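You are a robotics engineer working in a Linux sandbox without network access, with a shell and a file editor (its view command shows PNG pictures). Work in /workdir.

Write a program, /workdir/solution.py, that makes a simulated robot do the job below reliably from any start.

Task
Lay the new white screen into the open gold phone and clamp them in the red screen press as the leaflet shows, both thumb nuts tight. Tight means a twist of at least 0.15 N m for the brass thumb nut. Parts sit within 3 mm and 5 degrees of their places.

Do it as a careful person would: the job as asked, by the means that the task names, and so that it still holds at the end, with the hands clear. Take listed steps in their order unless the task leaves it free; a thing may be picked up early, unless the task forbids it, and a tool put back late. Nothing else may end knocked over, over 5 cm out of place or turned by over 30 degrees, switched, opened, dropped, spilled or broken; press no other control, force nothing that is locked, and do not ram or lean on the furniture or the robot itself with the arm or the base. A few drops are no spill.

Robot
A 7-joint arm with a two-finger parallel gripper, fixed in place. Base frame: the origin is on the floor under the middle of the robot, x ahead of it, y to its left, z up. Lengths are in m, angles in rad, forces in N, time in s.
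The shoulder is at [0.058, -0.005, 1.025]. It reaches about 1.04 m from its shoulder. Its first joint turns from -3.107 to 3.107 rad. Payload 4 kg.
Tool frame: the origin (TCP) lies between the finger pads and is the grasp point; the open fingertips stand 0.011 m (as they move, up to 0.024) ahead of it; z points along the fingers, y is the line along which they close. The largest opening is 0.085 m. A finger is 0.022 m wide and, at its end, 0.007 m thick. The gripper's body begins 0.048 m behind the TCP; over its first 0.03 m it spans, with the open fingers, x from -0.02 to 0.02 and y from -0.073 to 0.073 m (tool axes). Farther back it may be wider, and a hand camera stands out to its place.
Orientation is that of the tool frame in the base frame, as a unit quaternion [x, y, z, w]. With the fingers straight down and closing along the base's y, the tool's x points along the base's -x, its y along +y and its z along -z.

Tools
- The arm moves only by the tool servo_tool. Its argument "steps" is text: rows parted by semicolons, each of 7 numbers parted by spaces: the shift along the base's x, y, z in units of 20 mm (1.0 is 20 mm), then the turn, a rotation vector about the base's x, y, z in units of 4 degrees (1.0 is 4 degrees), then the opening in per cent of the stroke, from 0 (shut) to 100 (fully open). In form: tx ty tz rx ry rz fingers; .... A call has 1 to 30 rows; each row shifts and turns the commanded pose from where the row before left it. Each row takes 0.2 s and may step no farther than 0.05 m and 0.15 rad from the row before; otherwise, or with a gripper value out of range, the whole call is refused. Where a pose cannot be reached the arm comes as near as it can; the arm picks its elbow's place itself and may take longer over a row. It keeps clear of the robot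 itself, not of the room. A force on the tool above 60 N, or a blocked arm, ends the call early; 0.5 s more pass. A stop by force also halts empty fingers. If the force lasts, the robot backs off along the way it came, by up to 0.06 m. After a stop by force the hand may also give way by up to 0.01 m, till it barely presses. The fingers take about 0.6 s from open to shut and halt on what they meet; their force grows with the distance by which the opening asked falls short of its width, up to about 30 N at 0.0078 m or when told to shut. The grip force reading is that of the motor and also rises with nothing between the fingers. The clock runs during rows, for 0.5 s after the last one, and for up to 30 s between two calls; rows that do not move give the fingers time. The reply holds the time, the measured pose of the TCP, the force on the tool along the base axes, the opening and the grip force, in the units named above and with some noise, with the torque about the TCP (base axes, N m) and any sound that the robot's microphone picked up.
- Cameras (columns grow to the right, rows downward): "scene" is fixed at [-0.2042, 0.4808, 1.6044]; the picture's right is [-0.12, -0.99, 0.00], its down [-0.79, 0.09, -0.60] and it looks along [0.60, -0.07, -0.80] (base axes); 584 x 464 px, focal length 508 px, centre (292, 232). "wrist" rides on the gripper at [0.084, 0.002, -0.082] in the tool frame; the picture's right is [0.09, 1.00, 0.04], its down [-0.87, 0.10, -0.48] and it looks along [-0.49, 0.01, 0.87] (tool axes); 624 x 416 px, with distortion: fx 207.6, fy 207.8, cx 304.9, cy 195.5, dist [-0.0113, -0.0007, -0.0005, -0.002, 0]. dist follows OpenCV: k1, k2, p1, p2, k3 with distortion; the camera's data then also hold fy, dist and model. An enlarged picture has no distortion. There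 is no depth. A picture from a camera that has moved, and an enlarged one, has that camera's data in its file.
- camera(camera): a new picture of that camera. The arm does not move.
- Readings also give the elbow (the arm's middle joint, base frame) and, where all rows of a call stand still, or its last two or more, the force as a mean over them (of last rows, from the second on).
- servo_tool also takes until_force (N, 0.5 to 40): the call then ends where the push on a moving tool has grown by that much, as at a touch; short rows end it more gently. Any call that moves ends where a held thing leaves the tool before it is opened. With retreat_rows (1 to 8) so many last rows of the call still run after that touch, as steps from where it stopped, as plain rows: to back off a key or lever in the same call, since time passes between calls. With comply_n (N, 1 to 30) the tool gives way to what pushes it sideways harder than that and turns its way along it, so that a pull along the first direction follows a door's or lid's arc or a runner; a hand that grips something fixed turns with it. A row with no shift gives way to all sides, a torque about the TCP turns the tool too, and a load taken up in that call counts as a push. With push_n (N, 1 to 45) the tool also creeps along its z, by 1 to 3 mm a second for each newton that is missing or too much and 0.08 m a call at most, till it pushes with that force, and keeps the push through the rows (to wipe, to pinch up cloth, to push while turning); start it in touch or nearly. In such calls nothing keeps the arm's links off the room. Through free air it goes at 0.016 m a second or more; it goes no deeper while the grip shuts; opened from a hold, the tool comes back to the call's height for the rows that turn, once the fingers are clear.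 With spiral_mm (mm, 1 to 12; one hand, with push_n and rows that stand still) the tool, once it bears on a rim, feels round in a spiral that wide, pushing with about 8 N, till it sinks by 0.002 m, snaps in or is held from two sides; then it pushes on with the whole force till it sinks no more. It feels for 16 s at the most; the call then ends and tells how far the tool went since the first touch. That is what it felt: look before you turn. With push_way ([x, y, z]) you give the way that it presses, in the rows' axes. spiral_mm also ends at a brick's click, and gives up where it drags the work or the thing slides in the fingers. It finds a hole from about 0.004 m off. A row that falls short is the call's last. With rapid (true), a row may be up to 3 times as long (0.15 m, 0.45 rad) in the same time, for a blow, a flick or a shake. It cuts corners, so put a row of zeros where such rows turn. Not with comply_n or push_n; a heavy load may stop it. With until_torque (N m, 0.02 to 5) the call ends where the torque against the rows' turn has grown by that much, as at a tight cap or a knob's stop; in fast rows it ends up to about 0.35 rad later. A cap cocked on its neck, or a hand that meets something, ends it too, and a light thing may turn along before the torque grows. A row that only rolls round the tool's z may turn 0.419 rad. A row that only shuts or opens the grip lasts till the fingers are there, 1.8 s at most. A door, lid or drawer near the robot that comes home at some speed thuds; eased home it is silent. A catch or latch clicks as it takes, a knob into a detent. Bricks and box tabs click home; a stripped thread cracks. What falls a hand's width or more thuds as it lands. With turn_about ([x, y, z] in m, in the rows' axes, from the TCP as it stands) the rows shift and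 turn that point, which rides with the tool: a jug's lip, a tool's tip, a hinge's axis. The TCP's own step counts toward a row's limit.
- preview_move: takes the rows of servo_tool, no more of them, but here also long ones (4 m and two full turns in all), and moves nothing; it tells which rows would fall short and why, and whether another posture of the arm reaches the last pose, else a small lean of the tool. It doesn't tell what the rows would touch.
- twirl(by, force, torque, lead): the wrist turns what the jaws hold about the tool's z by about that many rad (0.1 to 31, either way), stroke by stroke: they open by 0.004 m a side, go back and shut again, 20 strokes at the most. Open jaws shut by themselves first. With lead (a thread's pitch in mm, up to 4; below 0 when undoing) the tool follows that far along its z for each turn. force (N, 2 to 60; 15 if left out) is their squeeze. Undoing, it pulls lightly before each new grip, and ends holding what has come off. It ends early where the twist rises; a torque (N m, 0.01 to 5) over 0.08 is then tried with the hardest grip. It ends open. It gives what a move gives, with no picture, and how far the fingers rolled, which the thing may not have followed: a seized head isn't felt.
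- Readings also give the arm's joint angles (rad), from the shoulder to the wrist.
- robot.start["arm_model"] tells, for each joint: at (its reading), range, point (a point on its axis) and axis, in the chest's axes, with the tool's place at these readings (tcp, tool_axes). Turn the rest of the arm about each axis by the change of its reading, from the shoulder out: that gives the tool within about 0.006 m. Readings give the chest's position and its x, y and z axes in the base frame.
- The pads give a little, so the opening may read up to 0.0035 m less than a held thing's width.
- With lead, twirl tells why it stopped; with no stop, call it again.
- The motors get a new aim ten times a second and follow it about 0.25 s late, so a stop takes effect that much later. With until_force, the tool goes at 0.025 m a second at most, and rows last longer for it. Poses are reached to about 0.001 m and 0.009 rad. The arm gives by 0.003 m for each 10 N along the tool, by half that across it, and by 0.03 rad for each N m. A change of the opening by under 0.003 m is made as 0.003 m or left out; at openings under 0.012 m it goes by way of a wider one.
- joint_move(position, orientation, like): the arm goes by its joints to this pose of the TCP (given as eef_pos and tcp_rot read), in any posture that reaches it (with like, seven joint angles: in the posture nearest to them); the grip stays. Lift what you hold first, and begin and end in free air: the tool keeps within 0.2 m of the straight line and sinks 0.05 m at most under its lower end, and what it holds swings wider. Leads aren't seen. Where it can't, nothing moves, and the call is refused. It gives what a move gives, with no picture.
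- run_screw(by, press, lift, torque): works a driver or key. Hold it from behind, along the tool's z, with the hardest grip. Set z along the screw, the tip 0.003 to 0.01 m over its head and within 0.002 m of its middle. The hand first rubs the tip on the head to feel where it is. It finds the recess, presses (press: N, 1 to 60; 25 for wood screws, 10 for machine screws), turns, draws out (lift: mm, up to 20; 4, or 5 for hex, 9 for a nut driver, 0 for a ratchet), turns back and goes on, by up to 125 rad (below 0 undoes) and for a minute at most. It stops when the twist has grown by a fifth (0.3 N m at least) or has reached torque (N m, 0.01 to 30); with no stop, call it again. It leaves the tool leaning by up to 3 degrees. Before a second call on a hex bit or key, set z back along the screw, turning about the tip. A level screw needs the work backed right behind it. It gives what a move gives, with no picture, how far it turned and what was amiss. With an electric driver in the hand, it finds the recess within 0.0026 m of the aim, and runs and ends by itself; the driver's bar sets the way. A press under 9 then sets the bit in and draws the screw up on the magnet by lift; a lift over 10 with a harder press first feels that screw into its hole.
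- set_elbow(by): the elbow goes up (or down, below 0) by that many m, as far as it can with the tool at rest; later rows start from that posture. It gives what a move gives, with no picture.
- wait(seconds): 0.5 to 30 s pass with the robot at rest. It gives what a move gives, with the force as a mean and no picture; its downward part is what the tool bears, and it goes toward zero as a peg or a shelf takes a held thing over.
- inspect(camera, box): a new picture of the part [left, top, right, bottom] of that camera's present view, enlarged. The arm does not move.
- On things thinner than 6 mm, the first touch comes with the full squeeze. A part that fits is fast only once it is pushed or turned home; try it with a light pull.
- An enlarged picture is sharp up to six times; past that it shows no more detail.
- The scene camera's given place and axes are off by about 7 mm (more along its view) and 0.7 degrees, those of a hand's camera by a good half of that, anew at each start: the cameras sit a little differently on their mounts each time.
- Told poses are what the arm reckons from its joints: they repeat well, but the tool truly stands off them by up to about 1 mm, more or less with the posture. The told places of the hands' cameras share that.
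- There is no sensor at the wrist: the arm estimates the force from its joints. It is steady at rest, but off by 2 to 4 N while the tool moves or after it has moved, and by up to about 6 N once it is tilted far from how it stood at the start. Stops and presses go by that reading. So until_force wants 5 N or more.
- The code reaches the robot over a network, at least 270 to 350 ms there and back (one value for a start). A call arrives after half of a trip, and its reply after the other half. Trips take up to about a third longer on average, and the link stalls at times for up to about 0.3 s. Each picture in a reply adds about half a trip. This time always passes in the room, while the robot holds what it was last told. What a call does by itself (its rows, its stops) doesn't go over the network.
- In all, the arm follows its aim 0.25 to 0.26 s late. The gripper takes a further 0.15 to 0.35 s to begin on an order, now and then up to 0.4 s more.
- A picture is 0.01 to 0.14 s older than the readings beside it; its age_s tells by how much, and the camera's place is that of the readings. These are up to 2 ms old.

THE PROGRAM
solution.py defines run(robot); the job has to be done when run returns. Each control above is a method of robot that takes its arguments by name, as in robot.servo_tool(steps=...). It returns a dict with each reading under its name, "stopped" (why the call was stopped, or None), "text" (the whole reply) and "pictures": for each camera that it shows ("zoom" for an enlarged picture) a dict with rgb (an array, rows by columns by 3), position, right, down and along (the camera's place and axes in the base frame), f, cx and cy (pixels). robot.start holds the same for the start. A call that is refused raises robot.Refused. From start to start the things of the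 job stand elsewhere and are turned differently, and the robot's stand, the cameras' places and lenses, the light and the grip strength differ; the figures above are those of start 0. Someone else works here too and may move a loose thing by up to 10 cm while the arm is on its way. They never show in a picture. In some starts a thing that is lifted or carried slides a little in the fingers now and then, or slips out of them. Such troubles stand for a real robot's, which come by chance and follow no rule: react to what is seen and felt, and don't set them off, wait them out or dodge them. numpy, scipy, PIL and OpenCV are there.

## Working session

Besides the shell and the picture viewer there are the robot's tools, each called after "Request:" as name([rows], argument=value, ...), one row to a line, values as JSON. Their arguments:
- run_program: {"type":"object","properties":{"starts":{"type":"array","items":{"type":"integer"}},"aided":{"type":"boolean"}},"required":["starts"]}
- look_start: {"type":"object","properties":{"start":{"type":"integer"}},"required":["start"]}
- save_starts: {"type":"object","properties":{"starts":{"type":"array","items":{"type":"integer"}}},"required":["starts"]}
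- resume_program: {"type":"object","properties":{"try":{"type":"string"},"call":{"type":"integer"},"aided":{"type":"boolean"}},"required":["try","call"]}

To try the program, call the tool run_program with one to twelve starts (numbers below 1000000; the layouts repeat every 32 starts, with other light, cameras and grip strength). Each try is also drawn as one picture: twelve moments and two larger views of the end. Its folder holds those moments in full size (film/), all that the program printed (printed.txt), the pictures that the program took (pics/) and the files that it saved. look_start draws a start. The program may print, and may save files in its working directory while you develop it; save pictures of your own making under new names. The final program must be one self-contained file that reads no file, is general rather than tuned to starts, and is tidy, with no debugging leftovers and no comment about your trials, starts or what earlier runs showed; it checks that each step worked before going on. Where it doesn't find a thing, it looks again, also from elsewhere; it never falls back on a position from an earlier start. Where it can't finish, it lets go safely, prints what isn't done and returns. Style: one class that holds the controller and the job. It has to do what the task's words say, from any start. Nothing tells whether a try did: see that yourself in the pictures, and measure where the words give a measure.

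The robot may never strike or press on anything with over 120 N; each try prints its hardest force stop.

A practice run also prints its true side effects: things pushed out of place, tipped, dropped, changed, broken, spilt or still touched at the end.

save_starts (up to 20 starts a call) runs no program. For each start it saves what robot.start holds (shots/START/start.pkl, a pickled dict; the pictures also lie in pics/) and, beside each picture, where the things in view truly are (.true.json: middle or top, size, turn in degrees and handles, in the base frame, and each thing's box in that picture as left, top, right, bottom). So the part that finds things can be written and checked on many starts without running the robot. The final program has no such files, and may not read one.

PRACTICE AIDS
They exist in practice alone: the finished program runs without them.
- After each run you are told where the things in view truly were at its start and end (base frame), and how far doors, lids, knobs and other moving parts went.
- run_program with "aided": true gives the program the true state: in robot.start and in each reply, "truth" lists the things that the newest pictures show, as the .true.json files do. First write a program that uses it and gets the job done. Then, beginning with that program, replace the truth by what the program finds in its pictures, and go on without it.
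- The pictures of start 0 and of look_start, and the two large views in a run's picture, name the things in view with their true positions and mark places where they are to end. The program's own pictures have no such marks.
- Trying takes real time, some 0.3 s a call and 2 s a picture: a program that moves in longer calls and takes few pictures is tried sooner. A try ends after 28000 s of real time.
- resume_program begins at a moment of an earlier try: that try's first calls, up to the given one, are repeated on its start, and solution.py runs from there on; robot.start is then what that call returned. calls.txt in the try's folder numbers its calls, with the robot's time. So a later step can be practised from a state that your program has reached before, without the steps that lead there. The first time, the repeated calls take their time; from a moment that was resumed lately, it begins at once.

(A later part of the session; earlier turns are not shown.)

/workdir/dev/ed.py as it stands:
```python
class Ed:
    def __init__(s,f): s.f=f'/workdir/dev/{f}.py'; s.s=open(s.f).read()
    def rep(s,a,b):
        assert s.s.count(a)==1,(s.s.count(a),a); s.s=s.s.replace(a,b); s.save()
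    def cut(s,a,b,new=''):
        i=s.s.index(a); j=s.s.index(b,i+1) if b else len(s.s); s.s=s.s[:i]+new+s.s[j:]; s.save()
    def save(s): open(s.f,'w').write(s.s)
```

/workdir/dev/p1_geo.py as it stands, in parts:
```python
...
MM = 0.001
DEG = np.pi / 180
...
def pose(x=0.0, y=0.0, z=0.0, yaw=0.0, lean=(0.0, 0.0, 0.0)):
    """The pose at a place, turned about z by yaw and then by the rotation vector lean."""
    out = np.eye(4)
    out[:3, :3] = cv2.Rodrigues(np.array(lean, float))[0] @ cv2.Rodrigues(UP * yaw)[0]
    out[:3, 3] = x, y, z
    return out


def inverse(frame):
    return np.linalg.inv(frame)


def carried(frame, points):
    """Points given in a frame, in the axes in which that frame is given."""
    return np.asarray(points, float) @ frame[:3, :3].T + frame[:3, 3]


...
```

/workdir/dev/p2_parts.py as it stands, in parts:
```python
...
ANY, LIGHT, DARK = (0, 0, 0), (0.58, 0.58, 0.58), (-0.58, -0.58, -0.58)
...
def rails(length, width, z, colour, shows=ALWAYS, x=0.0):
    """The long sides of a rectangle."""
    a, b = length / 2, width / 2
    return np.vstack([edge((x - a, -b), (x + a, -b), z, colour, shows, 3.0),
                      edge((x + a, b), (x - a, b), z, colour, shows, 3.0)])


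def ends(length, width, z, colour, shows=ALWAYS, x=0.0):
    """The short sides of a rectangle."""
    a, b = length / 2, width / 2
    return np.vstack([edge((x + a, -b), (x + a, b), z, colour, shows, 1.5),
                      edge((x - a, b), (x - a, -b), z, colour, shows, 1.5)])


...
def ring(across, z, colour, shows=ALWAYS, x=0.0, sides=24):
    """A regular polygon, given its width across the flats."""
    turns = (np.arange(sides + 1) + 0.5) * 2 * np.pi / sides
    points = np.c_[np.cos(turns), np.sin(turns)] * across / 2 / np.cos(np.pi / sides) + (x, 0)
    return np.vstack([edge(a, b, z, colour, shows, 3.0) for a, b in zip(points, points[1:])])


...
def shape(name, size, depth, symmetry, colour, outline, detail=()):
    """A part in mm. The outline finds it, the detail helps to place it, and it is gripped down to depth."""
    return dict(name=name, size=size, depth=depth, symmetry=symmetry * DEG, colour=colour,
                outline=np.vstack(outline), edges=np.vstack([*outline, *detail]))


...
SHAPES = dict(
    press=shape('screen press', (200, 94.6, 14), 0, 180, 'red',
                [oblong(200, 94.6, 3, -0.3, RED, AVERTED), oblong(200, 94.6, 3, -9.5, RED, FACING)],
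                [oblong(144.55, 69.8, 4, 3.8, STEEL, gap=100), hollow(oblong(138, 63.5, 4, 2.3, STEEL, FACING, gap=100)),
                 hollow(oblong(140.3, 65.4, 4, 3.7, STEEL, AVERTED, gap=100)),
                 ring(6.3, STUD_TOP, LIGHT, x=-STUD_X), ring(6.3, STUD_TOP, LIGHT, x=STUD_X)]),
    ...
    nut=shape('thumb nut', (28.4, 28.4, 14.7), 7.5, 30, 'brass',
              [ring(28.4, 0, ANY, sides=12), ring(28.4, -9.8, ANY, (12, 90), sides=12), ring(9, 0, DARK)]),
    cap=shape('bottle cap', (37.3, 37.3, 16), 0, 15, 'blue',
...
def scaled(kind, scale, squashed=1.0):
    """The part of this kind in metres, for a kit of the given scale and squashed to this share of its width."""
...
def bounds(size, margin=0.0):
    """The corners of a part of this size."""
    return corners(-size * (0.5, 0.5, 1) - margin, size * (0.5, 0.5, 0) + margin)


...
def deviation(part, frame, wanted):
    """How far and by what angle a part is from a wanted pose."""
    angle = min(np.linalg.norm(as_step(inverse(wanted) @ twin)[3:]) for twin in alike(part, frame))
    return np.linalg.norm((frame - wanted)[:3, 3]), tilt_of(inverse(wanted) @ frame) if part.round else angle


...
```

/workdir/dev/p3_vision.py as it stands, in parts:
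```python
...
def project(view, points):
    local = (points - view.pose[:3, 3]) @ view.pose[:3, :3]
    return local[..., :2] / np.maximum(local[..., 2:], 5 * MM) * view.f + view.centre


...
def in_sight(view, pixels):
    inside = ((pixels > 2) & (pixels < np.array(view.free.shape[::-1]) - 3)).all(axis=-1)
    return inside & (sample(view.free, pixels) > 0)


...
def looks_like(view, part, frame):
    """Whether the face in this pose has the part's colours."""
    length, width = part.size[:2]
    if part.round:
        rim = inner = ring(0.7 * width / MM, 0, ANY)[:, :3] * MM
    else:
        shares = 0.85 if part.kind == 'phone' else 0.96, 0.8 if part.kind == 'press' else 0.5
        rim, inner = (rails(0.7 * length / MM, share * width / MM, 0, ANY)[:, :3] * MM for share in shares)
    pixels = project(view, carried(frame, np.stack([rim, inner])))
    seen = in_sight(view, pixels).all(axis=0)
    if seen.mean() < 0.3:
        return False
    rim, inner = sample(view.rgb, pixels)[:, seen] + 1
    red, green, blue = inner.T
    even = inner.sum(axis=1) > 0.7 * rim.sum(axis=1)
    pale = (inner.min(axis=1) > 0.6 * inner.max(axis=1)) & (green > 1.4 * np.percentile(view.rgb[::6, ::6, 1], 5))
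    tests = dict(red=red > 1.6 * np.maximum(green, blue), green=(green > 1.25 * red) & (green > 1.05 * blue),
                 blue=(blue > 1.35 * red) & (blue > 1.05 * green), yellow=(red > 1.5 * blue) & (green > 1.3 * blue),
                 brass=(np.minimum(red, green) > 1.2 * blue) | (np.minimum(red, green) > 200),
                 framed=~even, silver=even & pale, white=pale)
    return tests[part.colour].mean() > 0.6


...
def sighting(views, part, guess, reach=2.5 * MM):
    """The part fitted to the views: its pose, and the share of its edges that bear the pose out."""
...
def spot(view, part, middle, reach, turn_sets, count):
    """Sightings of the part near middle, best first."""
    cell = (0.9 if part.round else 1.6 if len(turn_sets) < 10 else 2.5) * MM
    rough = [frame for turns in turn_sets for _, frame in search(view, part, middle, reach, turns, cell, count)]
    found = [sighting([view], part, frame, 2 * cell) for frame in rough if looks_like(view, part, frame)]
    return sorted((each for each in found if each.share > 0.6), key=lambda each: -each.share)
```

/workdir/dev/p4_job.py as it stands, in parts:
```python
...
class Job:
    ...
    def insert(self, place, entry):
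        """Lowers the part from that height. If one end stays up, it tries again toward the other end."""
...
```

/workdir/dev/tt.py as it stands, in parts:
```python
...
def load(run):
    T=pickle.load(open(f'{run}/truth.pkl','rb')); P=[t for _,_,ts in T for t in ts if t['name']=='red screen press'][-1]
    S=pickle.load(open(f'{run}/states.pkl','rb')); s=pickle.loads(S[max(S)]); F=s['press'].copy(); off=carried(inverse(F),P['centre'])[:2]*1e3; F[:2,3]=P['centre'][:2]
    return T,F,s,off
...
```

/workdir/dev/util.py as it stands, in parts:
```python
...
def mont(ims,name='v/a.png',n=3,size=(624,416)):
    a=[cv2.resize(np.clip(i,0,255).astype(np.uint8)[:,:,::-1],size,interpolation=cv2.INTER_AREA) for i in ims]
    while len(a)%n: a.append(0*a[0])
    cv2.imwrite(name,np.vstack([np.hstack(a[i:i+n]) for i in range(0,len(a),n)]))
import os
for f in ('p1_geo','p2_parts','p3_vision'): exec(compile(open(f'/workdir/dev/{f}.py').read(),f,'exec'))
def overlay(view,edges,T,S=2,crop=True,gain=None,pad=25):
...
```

View /workdir/v/a.png

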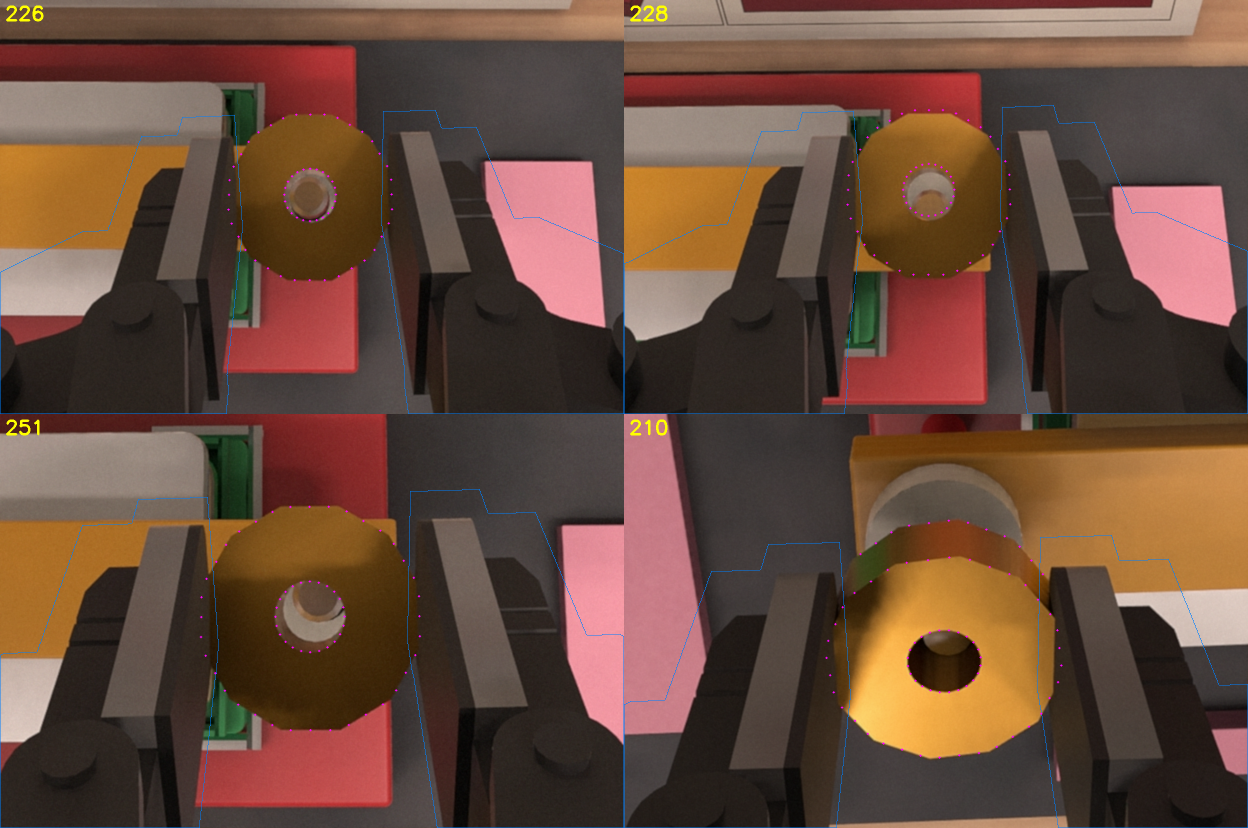

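```bash
cd /workdir; cat dev/reg.py; cat > /tmp/n.py <<'E'
import sys; sys.path.insert(0,'/workdir/dev')
from util import *
old=SHAPES['nut']; new=shape('thumb nut', (28.4, 28.4, 14.7), 7.5, 30, 'brass',[ring(28.4, 0, ANY, sides=12), ring(28.4, -9.8, ANY, (12, 90), sides=12), ring(9, 0, ANY)])
R=[]
for run in sorted(glob.glob('runs/02[2-9]*')+glob.glob('runs/030*')):
    try: V=pickle.load(open(run+'/views.pkl','rb'))
    except Exception: continue
    for d in V:
        for kind,F in d['fits'][:1]:
            if kind!='nut' or len(d['fits'])>1: continue
            v=SimpleNamespace(**d); v.rgb=v.rgb.astype(np.float32); r=[]
            for m in (old,new):
                SHAPES['nut']=m; r.append(sighting([v],scaled('nut',v.scale),F@pose(.0005,-.0005,.0003),2*MM))
            dd,aa=deviation(r[0].part,r[0].pose,r[1].pose); R.append((r[0].share,r[1].share,dd*1e3,aa/DEG))
            if dd>.0006 or aa>2*DEG or abs(r[0].share-r[1].share)>.08: print(run,d['n'],np.array(R[-1]))
R=np.array(R); print(len(R),R.mean(0),np.median(R,0))
E
python3 /tmp/n.py
```

```text
import sys; sys.path.insert(0,'/workdir/dev')
from util import *
# refits every saved fit; usage reg.py OUT [OLD] 
R={}
for f in sorted(glob.glob('runs/02[67]_*/views.pkl')):
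    for d in pickle.load(open(f,'rb')):
        v=SimpleNamespace(**d); v.rgb=v.rgb.astype(np.float32)
        for kind,F in d['fits'] if len(d['fits'])==1 else []:
            if kind=='press': continue
            sq=d['w']/scaled(kind,v.scale).size[1] if kind=='pad' and d['w']<scaled(kind,v.scale).size[1] else 1
            s=sighting([v],scaled(kind,v.scale,sq),F); R[f.split('/')[1],d['n'],kind]=(s.pose,s.share)
pickle.dump(R,open(sys.argv[1],'wb'))
if len(sys.argv)>2:
    O=pickle.load(open(sys.argv[2],'rb'))
    for kind in SHAPES:
        ks=[k for k in R if k[2]==kind and k in O]
        if not ks: continue
        D=np.array([as_step(inverse(O[k][0])@R[k][0])*[1e3,1e3,1e3,57,57,57] for k in ks]); a=np.array([[O[k][1],R[k][1]] for k in ks])
        print(kind,len(ks),D.std(0),a.mean(0),a.min(0),[(k[0][4:],k[1],round(float(R[k][1]),2)) for k,x in zip(ks,a) if x[1]<x[0]-.08][:12])
runs/026_start13 352 [0.89 1.   0.02 0.05]
runs/027_start22 339 [0.89 1.   0.05 0.21]
runs/027_start22 347 [0.89 1.   0.02 0.05]
runs/027_start6 257 [0.89 1.   0.04 0.13]
runs/027_start8 237 [0.53 1.   0.14 0.09]
runs/027_start8 239 [0.67 1.   0.11 0.12]
runs/027_start8 241 [0.55 0.6  3.22 1.11]
runs/027_start8 243 [0.67 1.   0.03 0.24]
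runs/027_start9 226 [0.61 0.94 0.35 3.01]
runs/027_start9 228 [0.57 0.94 0.19 4.81]
runs/027_start9 251 [0.49 1.   0.16 1.24]
runs/030_start10 230 [0.9  1.   0.01 0.03]
runs/030_start11 239 [0.88 0.97 0.12 0.22]
runs/030_start11 247 [0.81 1.   0.07 0.23]
runs/030_start11 249 [0.92 1.   0.05 0.15]
runs/030_start15 482 [0.92 1.   0.03 0.05]
runs/030_start15 503 [0.92 1.   0.02 0.05]
282 [0.96 0.98 0.02 0.06] [1. 1. 0. 0.]
```

```bash
cd /workdir; cat > /tmp/e.py <<'E'
import sys; sys.path.insert(0,'/workdir/dev')
from ed import Ed
Ed('p2_parts').rep("ring(9, 0, DARK)]","ring(9, 0, ANY)]")
e=Ed('p3_vision')
e.cut('    length, width = part.size[:2]\n','    seen = in_sight(view, pixels).all(axis=0)','''    length, width = part.size[:2] / MM
    if part.round:
        rim = inner = ring(0.7 * width, 0, ANY)
    elif part.kind == 'screen':
        rim, inner = (ends(share * length, 0.6 * width, 0, ANY) for share in (0.89, 0.7))
    else:
        shares = 0.85 if part.kind == 'phone' else 0.96, 0.8 if part.kind == 'press' else 0.5
        rim, inner = (rails(0.7 * length, share * width, 0, ANY) for share in shares)
    pixels = project(view, carried(frame, np.stack([rim, inner])[..., :3] * MM))
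''')
e.s+='''

def blocks_in(view, plane):
    """The pink blocks on which the parts are laid out, as boxes with their tops in the level plane."""
    red, green, blue = cv2.split(cv2.GaussianBlur(view.rgb, (0, 0), 1))
    pink = (red > 1.25 * green) & (red < 2 * green) & (blue > 0.97 * green) & (green > np.percentile(green, 15))
    mask = cv2.morphologyEx(pink * view.free, cv2.MORPH_OPEN, np.ones((7, 7)))
    eye, blocks = inverse(plane) @ view.pose, []
    for contour in cv2.findContours(mask, cv2.RETR_EXTERNAL, cv2.CHAIN_APPROX_SIMPLE)[0]:
        rays = np.c_[(contour[:, 0] - view.centre) / view.f, np.ones(len(contour))] @ eye[:3, :3].T
        middle, size, turn = cv2.minAreaRect((eye[:2, 3] - rays[:, :2] * eye[2, 3] / rays[:, 2:]).astype(np.float32))
        if 0.008 < min(size) < 0.045:
            blocks.append((plane @ pose(*middle, yaw=turn * DEG), (*size, 0.02)))
    return blocks
'''
e.s=e.s.replace("each.share)\n\n\n\ndef blocks_in","each.share)\n\n\ndef blocks_in")
e.save()
E
tail -c 200 dev/p3_vision.py | od -c | tail -3; python3 /tmp/e.py
cat > /tmp/b.py <<'E'
import sys; sys.path.insert(0,'/workdir/dev')
from util import *
ims=[]; ok=[0,0]; bad=[0,0]
for run in sorted(glob.glob('runs/02[67]*')+glob.glob('runs/030*')):
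    V=pickle.load(open(run+'/views.pkl','rb'))
    for d in V:
        v=SimpleNamespace(**d); v.rgb=v.rgb.astype(np.float32)
        for kind,F in d['fits'] if len(d['fits'])==1 else []:
            if kind=='screen':
                r=looks_like(v,scaled('screen',v.scale),F); ok[int(r)]+=1
                if not r: print('miss',run,d['n'])
            if kind=='phone': bad[int(looks_like(v,scaled('screen',v.scale),F))]+=1
    S=[d for d in V if abs((inverse(d['press'])@d['pose'])[2,3]-.30)<.02]
    d=S[-1]; v=SimpleNamespace(**d); v.rgb=v.rgb.astype(np.float32); im=d['rgb'].copy()
    for F,s in blocks_in(v,d['press']@pose(z=-.006)):
        cv2.polylines(im,[project(v,carried(F,bounds(np.array(s))[[1,3,7,5]])).astype(np.int32)],True,(0,255,0),2)
    ims.append(im)
print(ok,bad,len(ims)); mont(ims[-16:],n=4,size=(400,266))
E
python3 /tmp/b.py
```

```text
0000260   d   a       e   a   c   h   :       -   e   a   c   h   .   s
0000300   h   a   r   e   )  \n  \n  \n
0000310
[0, 163] [164, 0] 22
```

View /workdir/v/a.png

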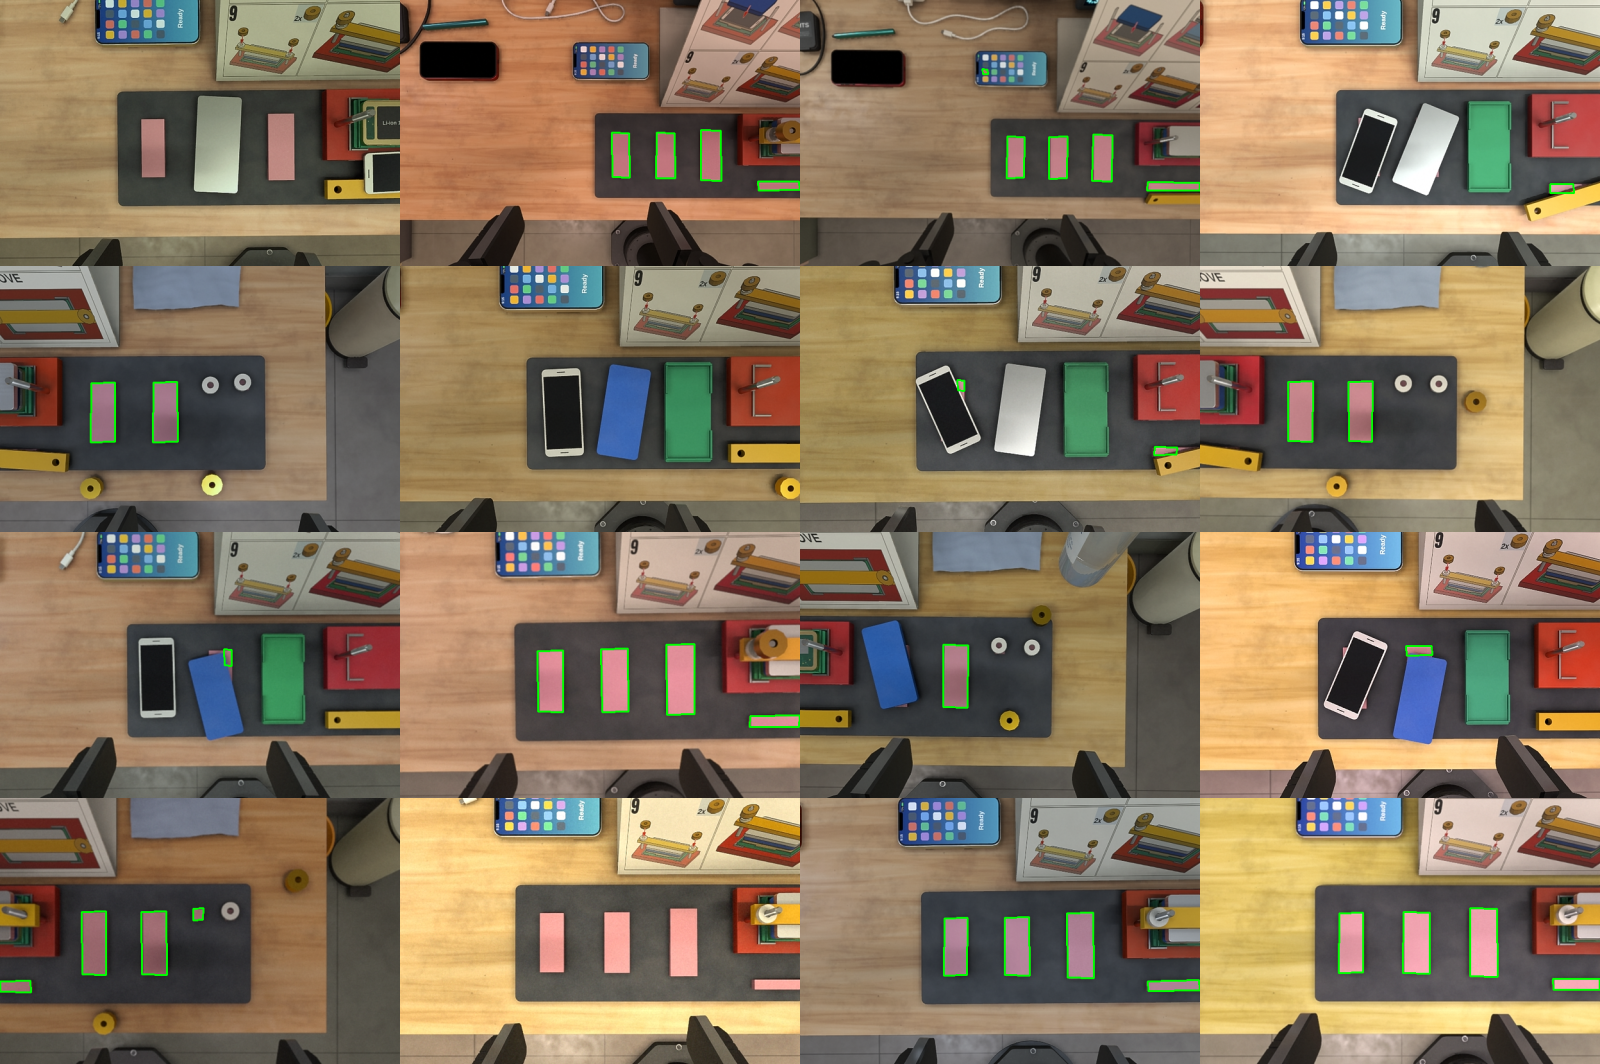

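```bash
cd /workdir; sed -i 's/blue > 0.97 \* green/blue > 0.87 * green/; s/cv2.RETR_EXTERNAL/cv2.RETR_LIST/' dev/p3_vision.py
cat > /tmp/b.py <<'E'
import sys; sys.path.insert(0,'/workdir/dev')
from util import *
ims=[]
for run in sorted(glob.glob('runs/02[67]*')+glob.glob('runs/030*')):
    V=pickle.load(open(run+'/views.pkl','rb'))
    S=[d for d in V if abs((inverse(d['press'])@d['pose'])[2,3]-.30)<.02]
    d=S[-1]; v=SimpleNamespace(**d); v.rgb=v.rgb.astype(np.float32)
    print(run[5:],[tuple(int(x) for x in np.r_[(inverse(d['press'])@F)[:2,3],s[:2]]*1e3) for F,s in blocks_in(v,d['press']@pose(z=-.006))])
    if len(ims)<2: ims+=[[d['rgb'] for d in V if len(d['fits'])==1 and d['fits'][0][0]=='screen'][-len(ims)]]
mont(ims,n=2)
E
python3 /tmp/b.py | cut -c1-200
```

```text
026_start13 [(-29, -82, 63, 14), (-316, -26, 31, 78), (-234, -26, 32, 80), (-149, -26, 35, 90)]
026_start17 [(-318, -30, 82, 31), (-236, -30, 84, 33), (-152, -30, 94, 35), (-210, 89, 10, 9)]
026_start4 [(244, -28, 82, 34), (156, -28, 84, 34), (50, 204, 31, 27)]
026_start9 [(-34, -87, 15, 64), (-335, -30, 33, 82), (-248, -30, 84, 36), (-159, -30, 38, 95), (-185, 82, 15, 78)]
027_start1 []
027_start12 [(-329, -28, 33, 83), (-155, -28, 96, 38), (-211, 88, 12, 12), (-6, 206, 26, 43), (-47, 214, 15, 17), (-116, 203, 32, 112)]
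027_start14 [(-332, -30, 79, 32), (-158, -29, 90, 35)]
027_start2 [(-26, -86, 76, 15), (-238, -30, 34, 83), (-321, -30, 32, 82), (-153, -30, 37, 93)]
027_start22 [(-11, -83, 104, 15), (-243, -27, 35, 83), (-328, -26, 34, 81), (-155, -27, 92, 39), (-208, 90, 10, 11), (-390, 141, 10, 10), (-48, 212, 12, 13), (7, 204, 34, 70), (-116, 201, 32, 112), (-
027_start28 [(-44, -85, 31, 12), (-155, 79, 9, 11), (-217, 90, 9, 11)]
027_start3 [(157, -28, 81, 33), (243, -27, 81, 33)]
027_start31 []
027_start4 [(-49, -84, 10, 29), (-321, 4, 13, 8), (-156, 77, 10, 12), (-217, 89, 11, 11)]
027_start6 [(237, -29, 32, 82), (153, -29, 33, 82)]
027_start8 [(-227, 0, 22, 10), (-156, 76, 10, 12), (-217, 87, 11, 9)]
027_start9 [(-33, -89, 15, 66), (-336, -31, 82, 33), (-248, -31, 36, 85), (-159, -31, 94, 38), (-184, 81, 18, 81)]
030_start1 [(231, -30, 33, 84)]
030_start10 [(-244, 6, 11, 34), (-183, 84, 19, 83)]
030_start11 [(41, -86, 14, 42), (230, -27, 84, 33), (148, -27, 85, 33), (289, 11, 15, 13)]
030_start15 [(-34, -84, 13, 60), (-333, -28, 80, 32), (-245, -28, 80, 34), (-157, -28, 91, 37)]
030_start3 [(-30, -85, 70, 13), (-330, -29, 79, 32), (-244, -29, 79, 33), (-157, -29, 89, 36), (-355, 124, 9, 9), (-390, 138, 10, 10), (-338, 167, 9, 9)]
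030_start7 [(-35, -84, 14, 61), (-335, -29, 32, 79), (-248, -29, 81, 35), (-159, -28, 90, 36), (-186, 84, 14, 77)]
```

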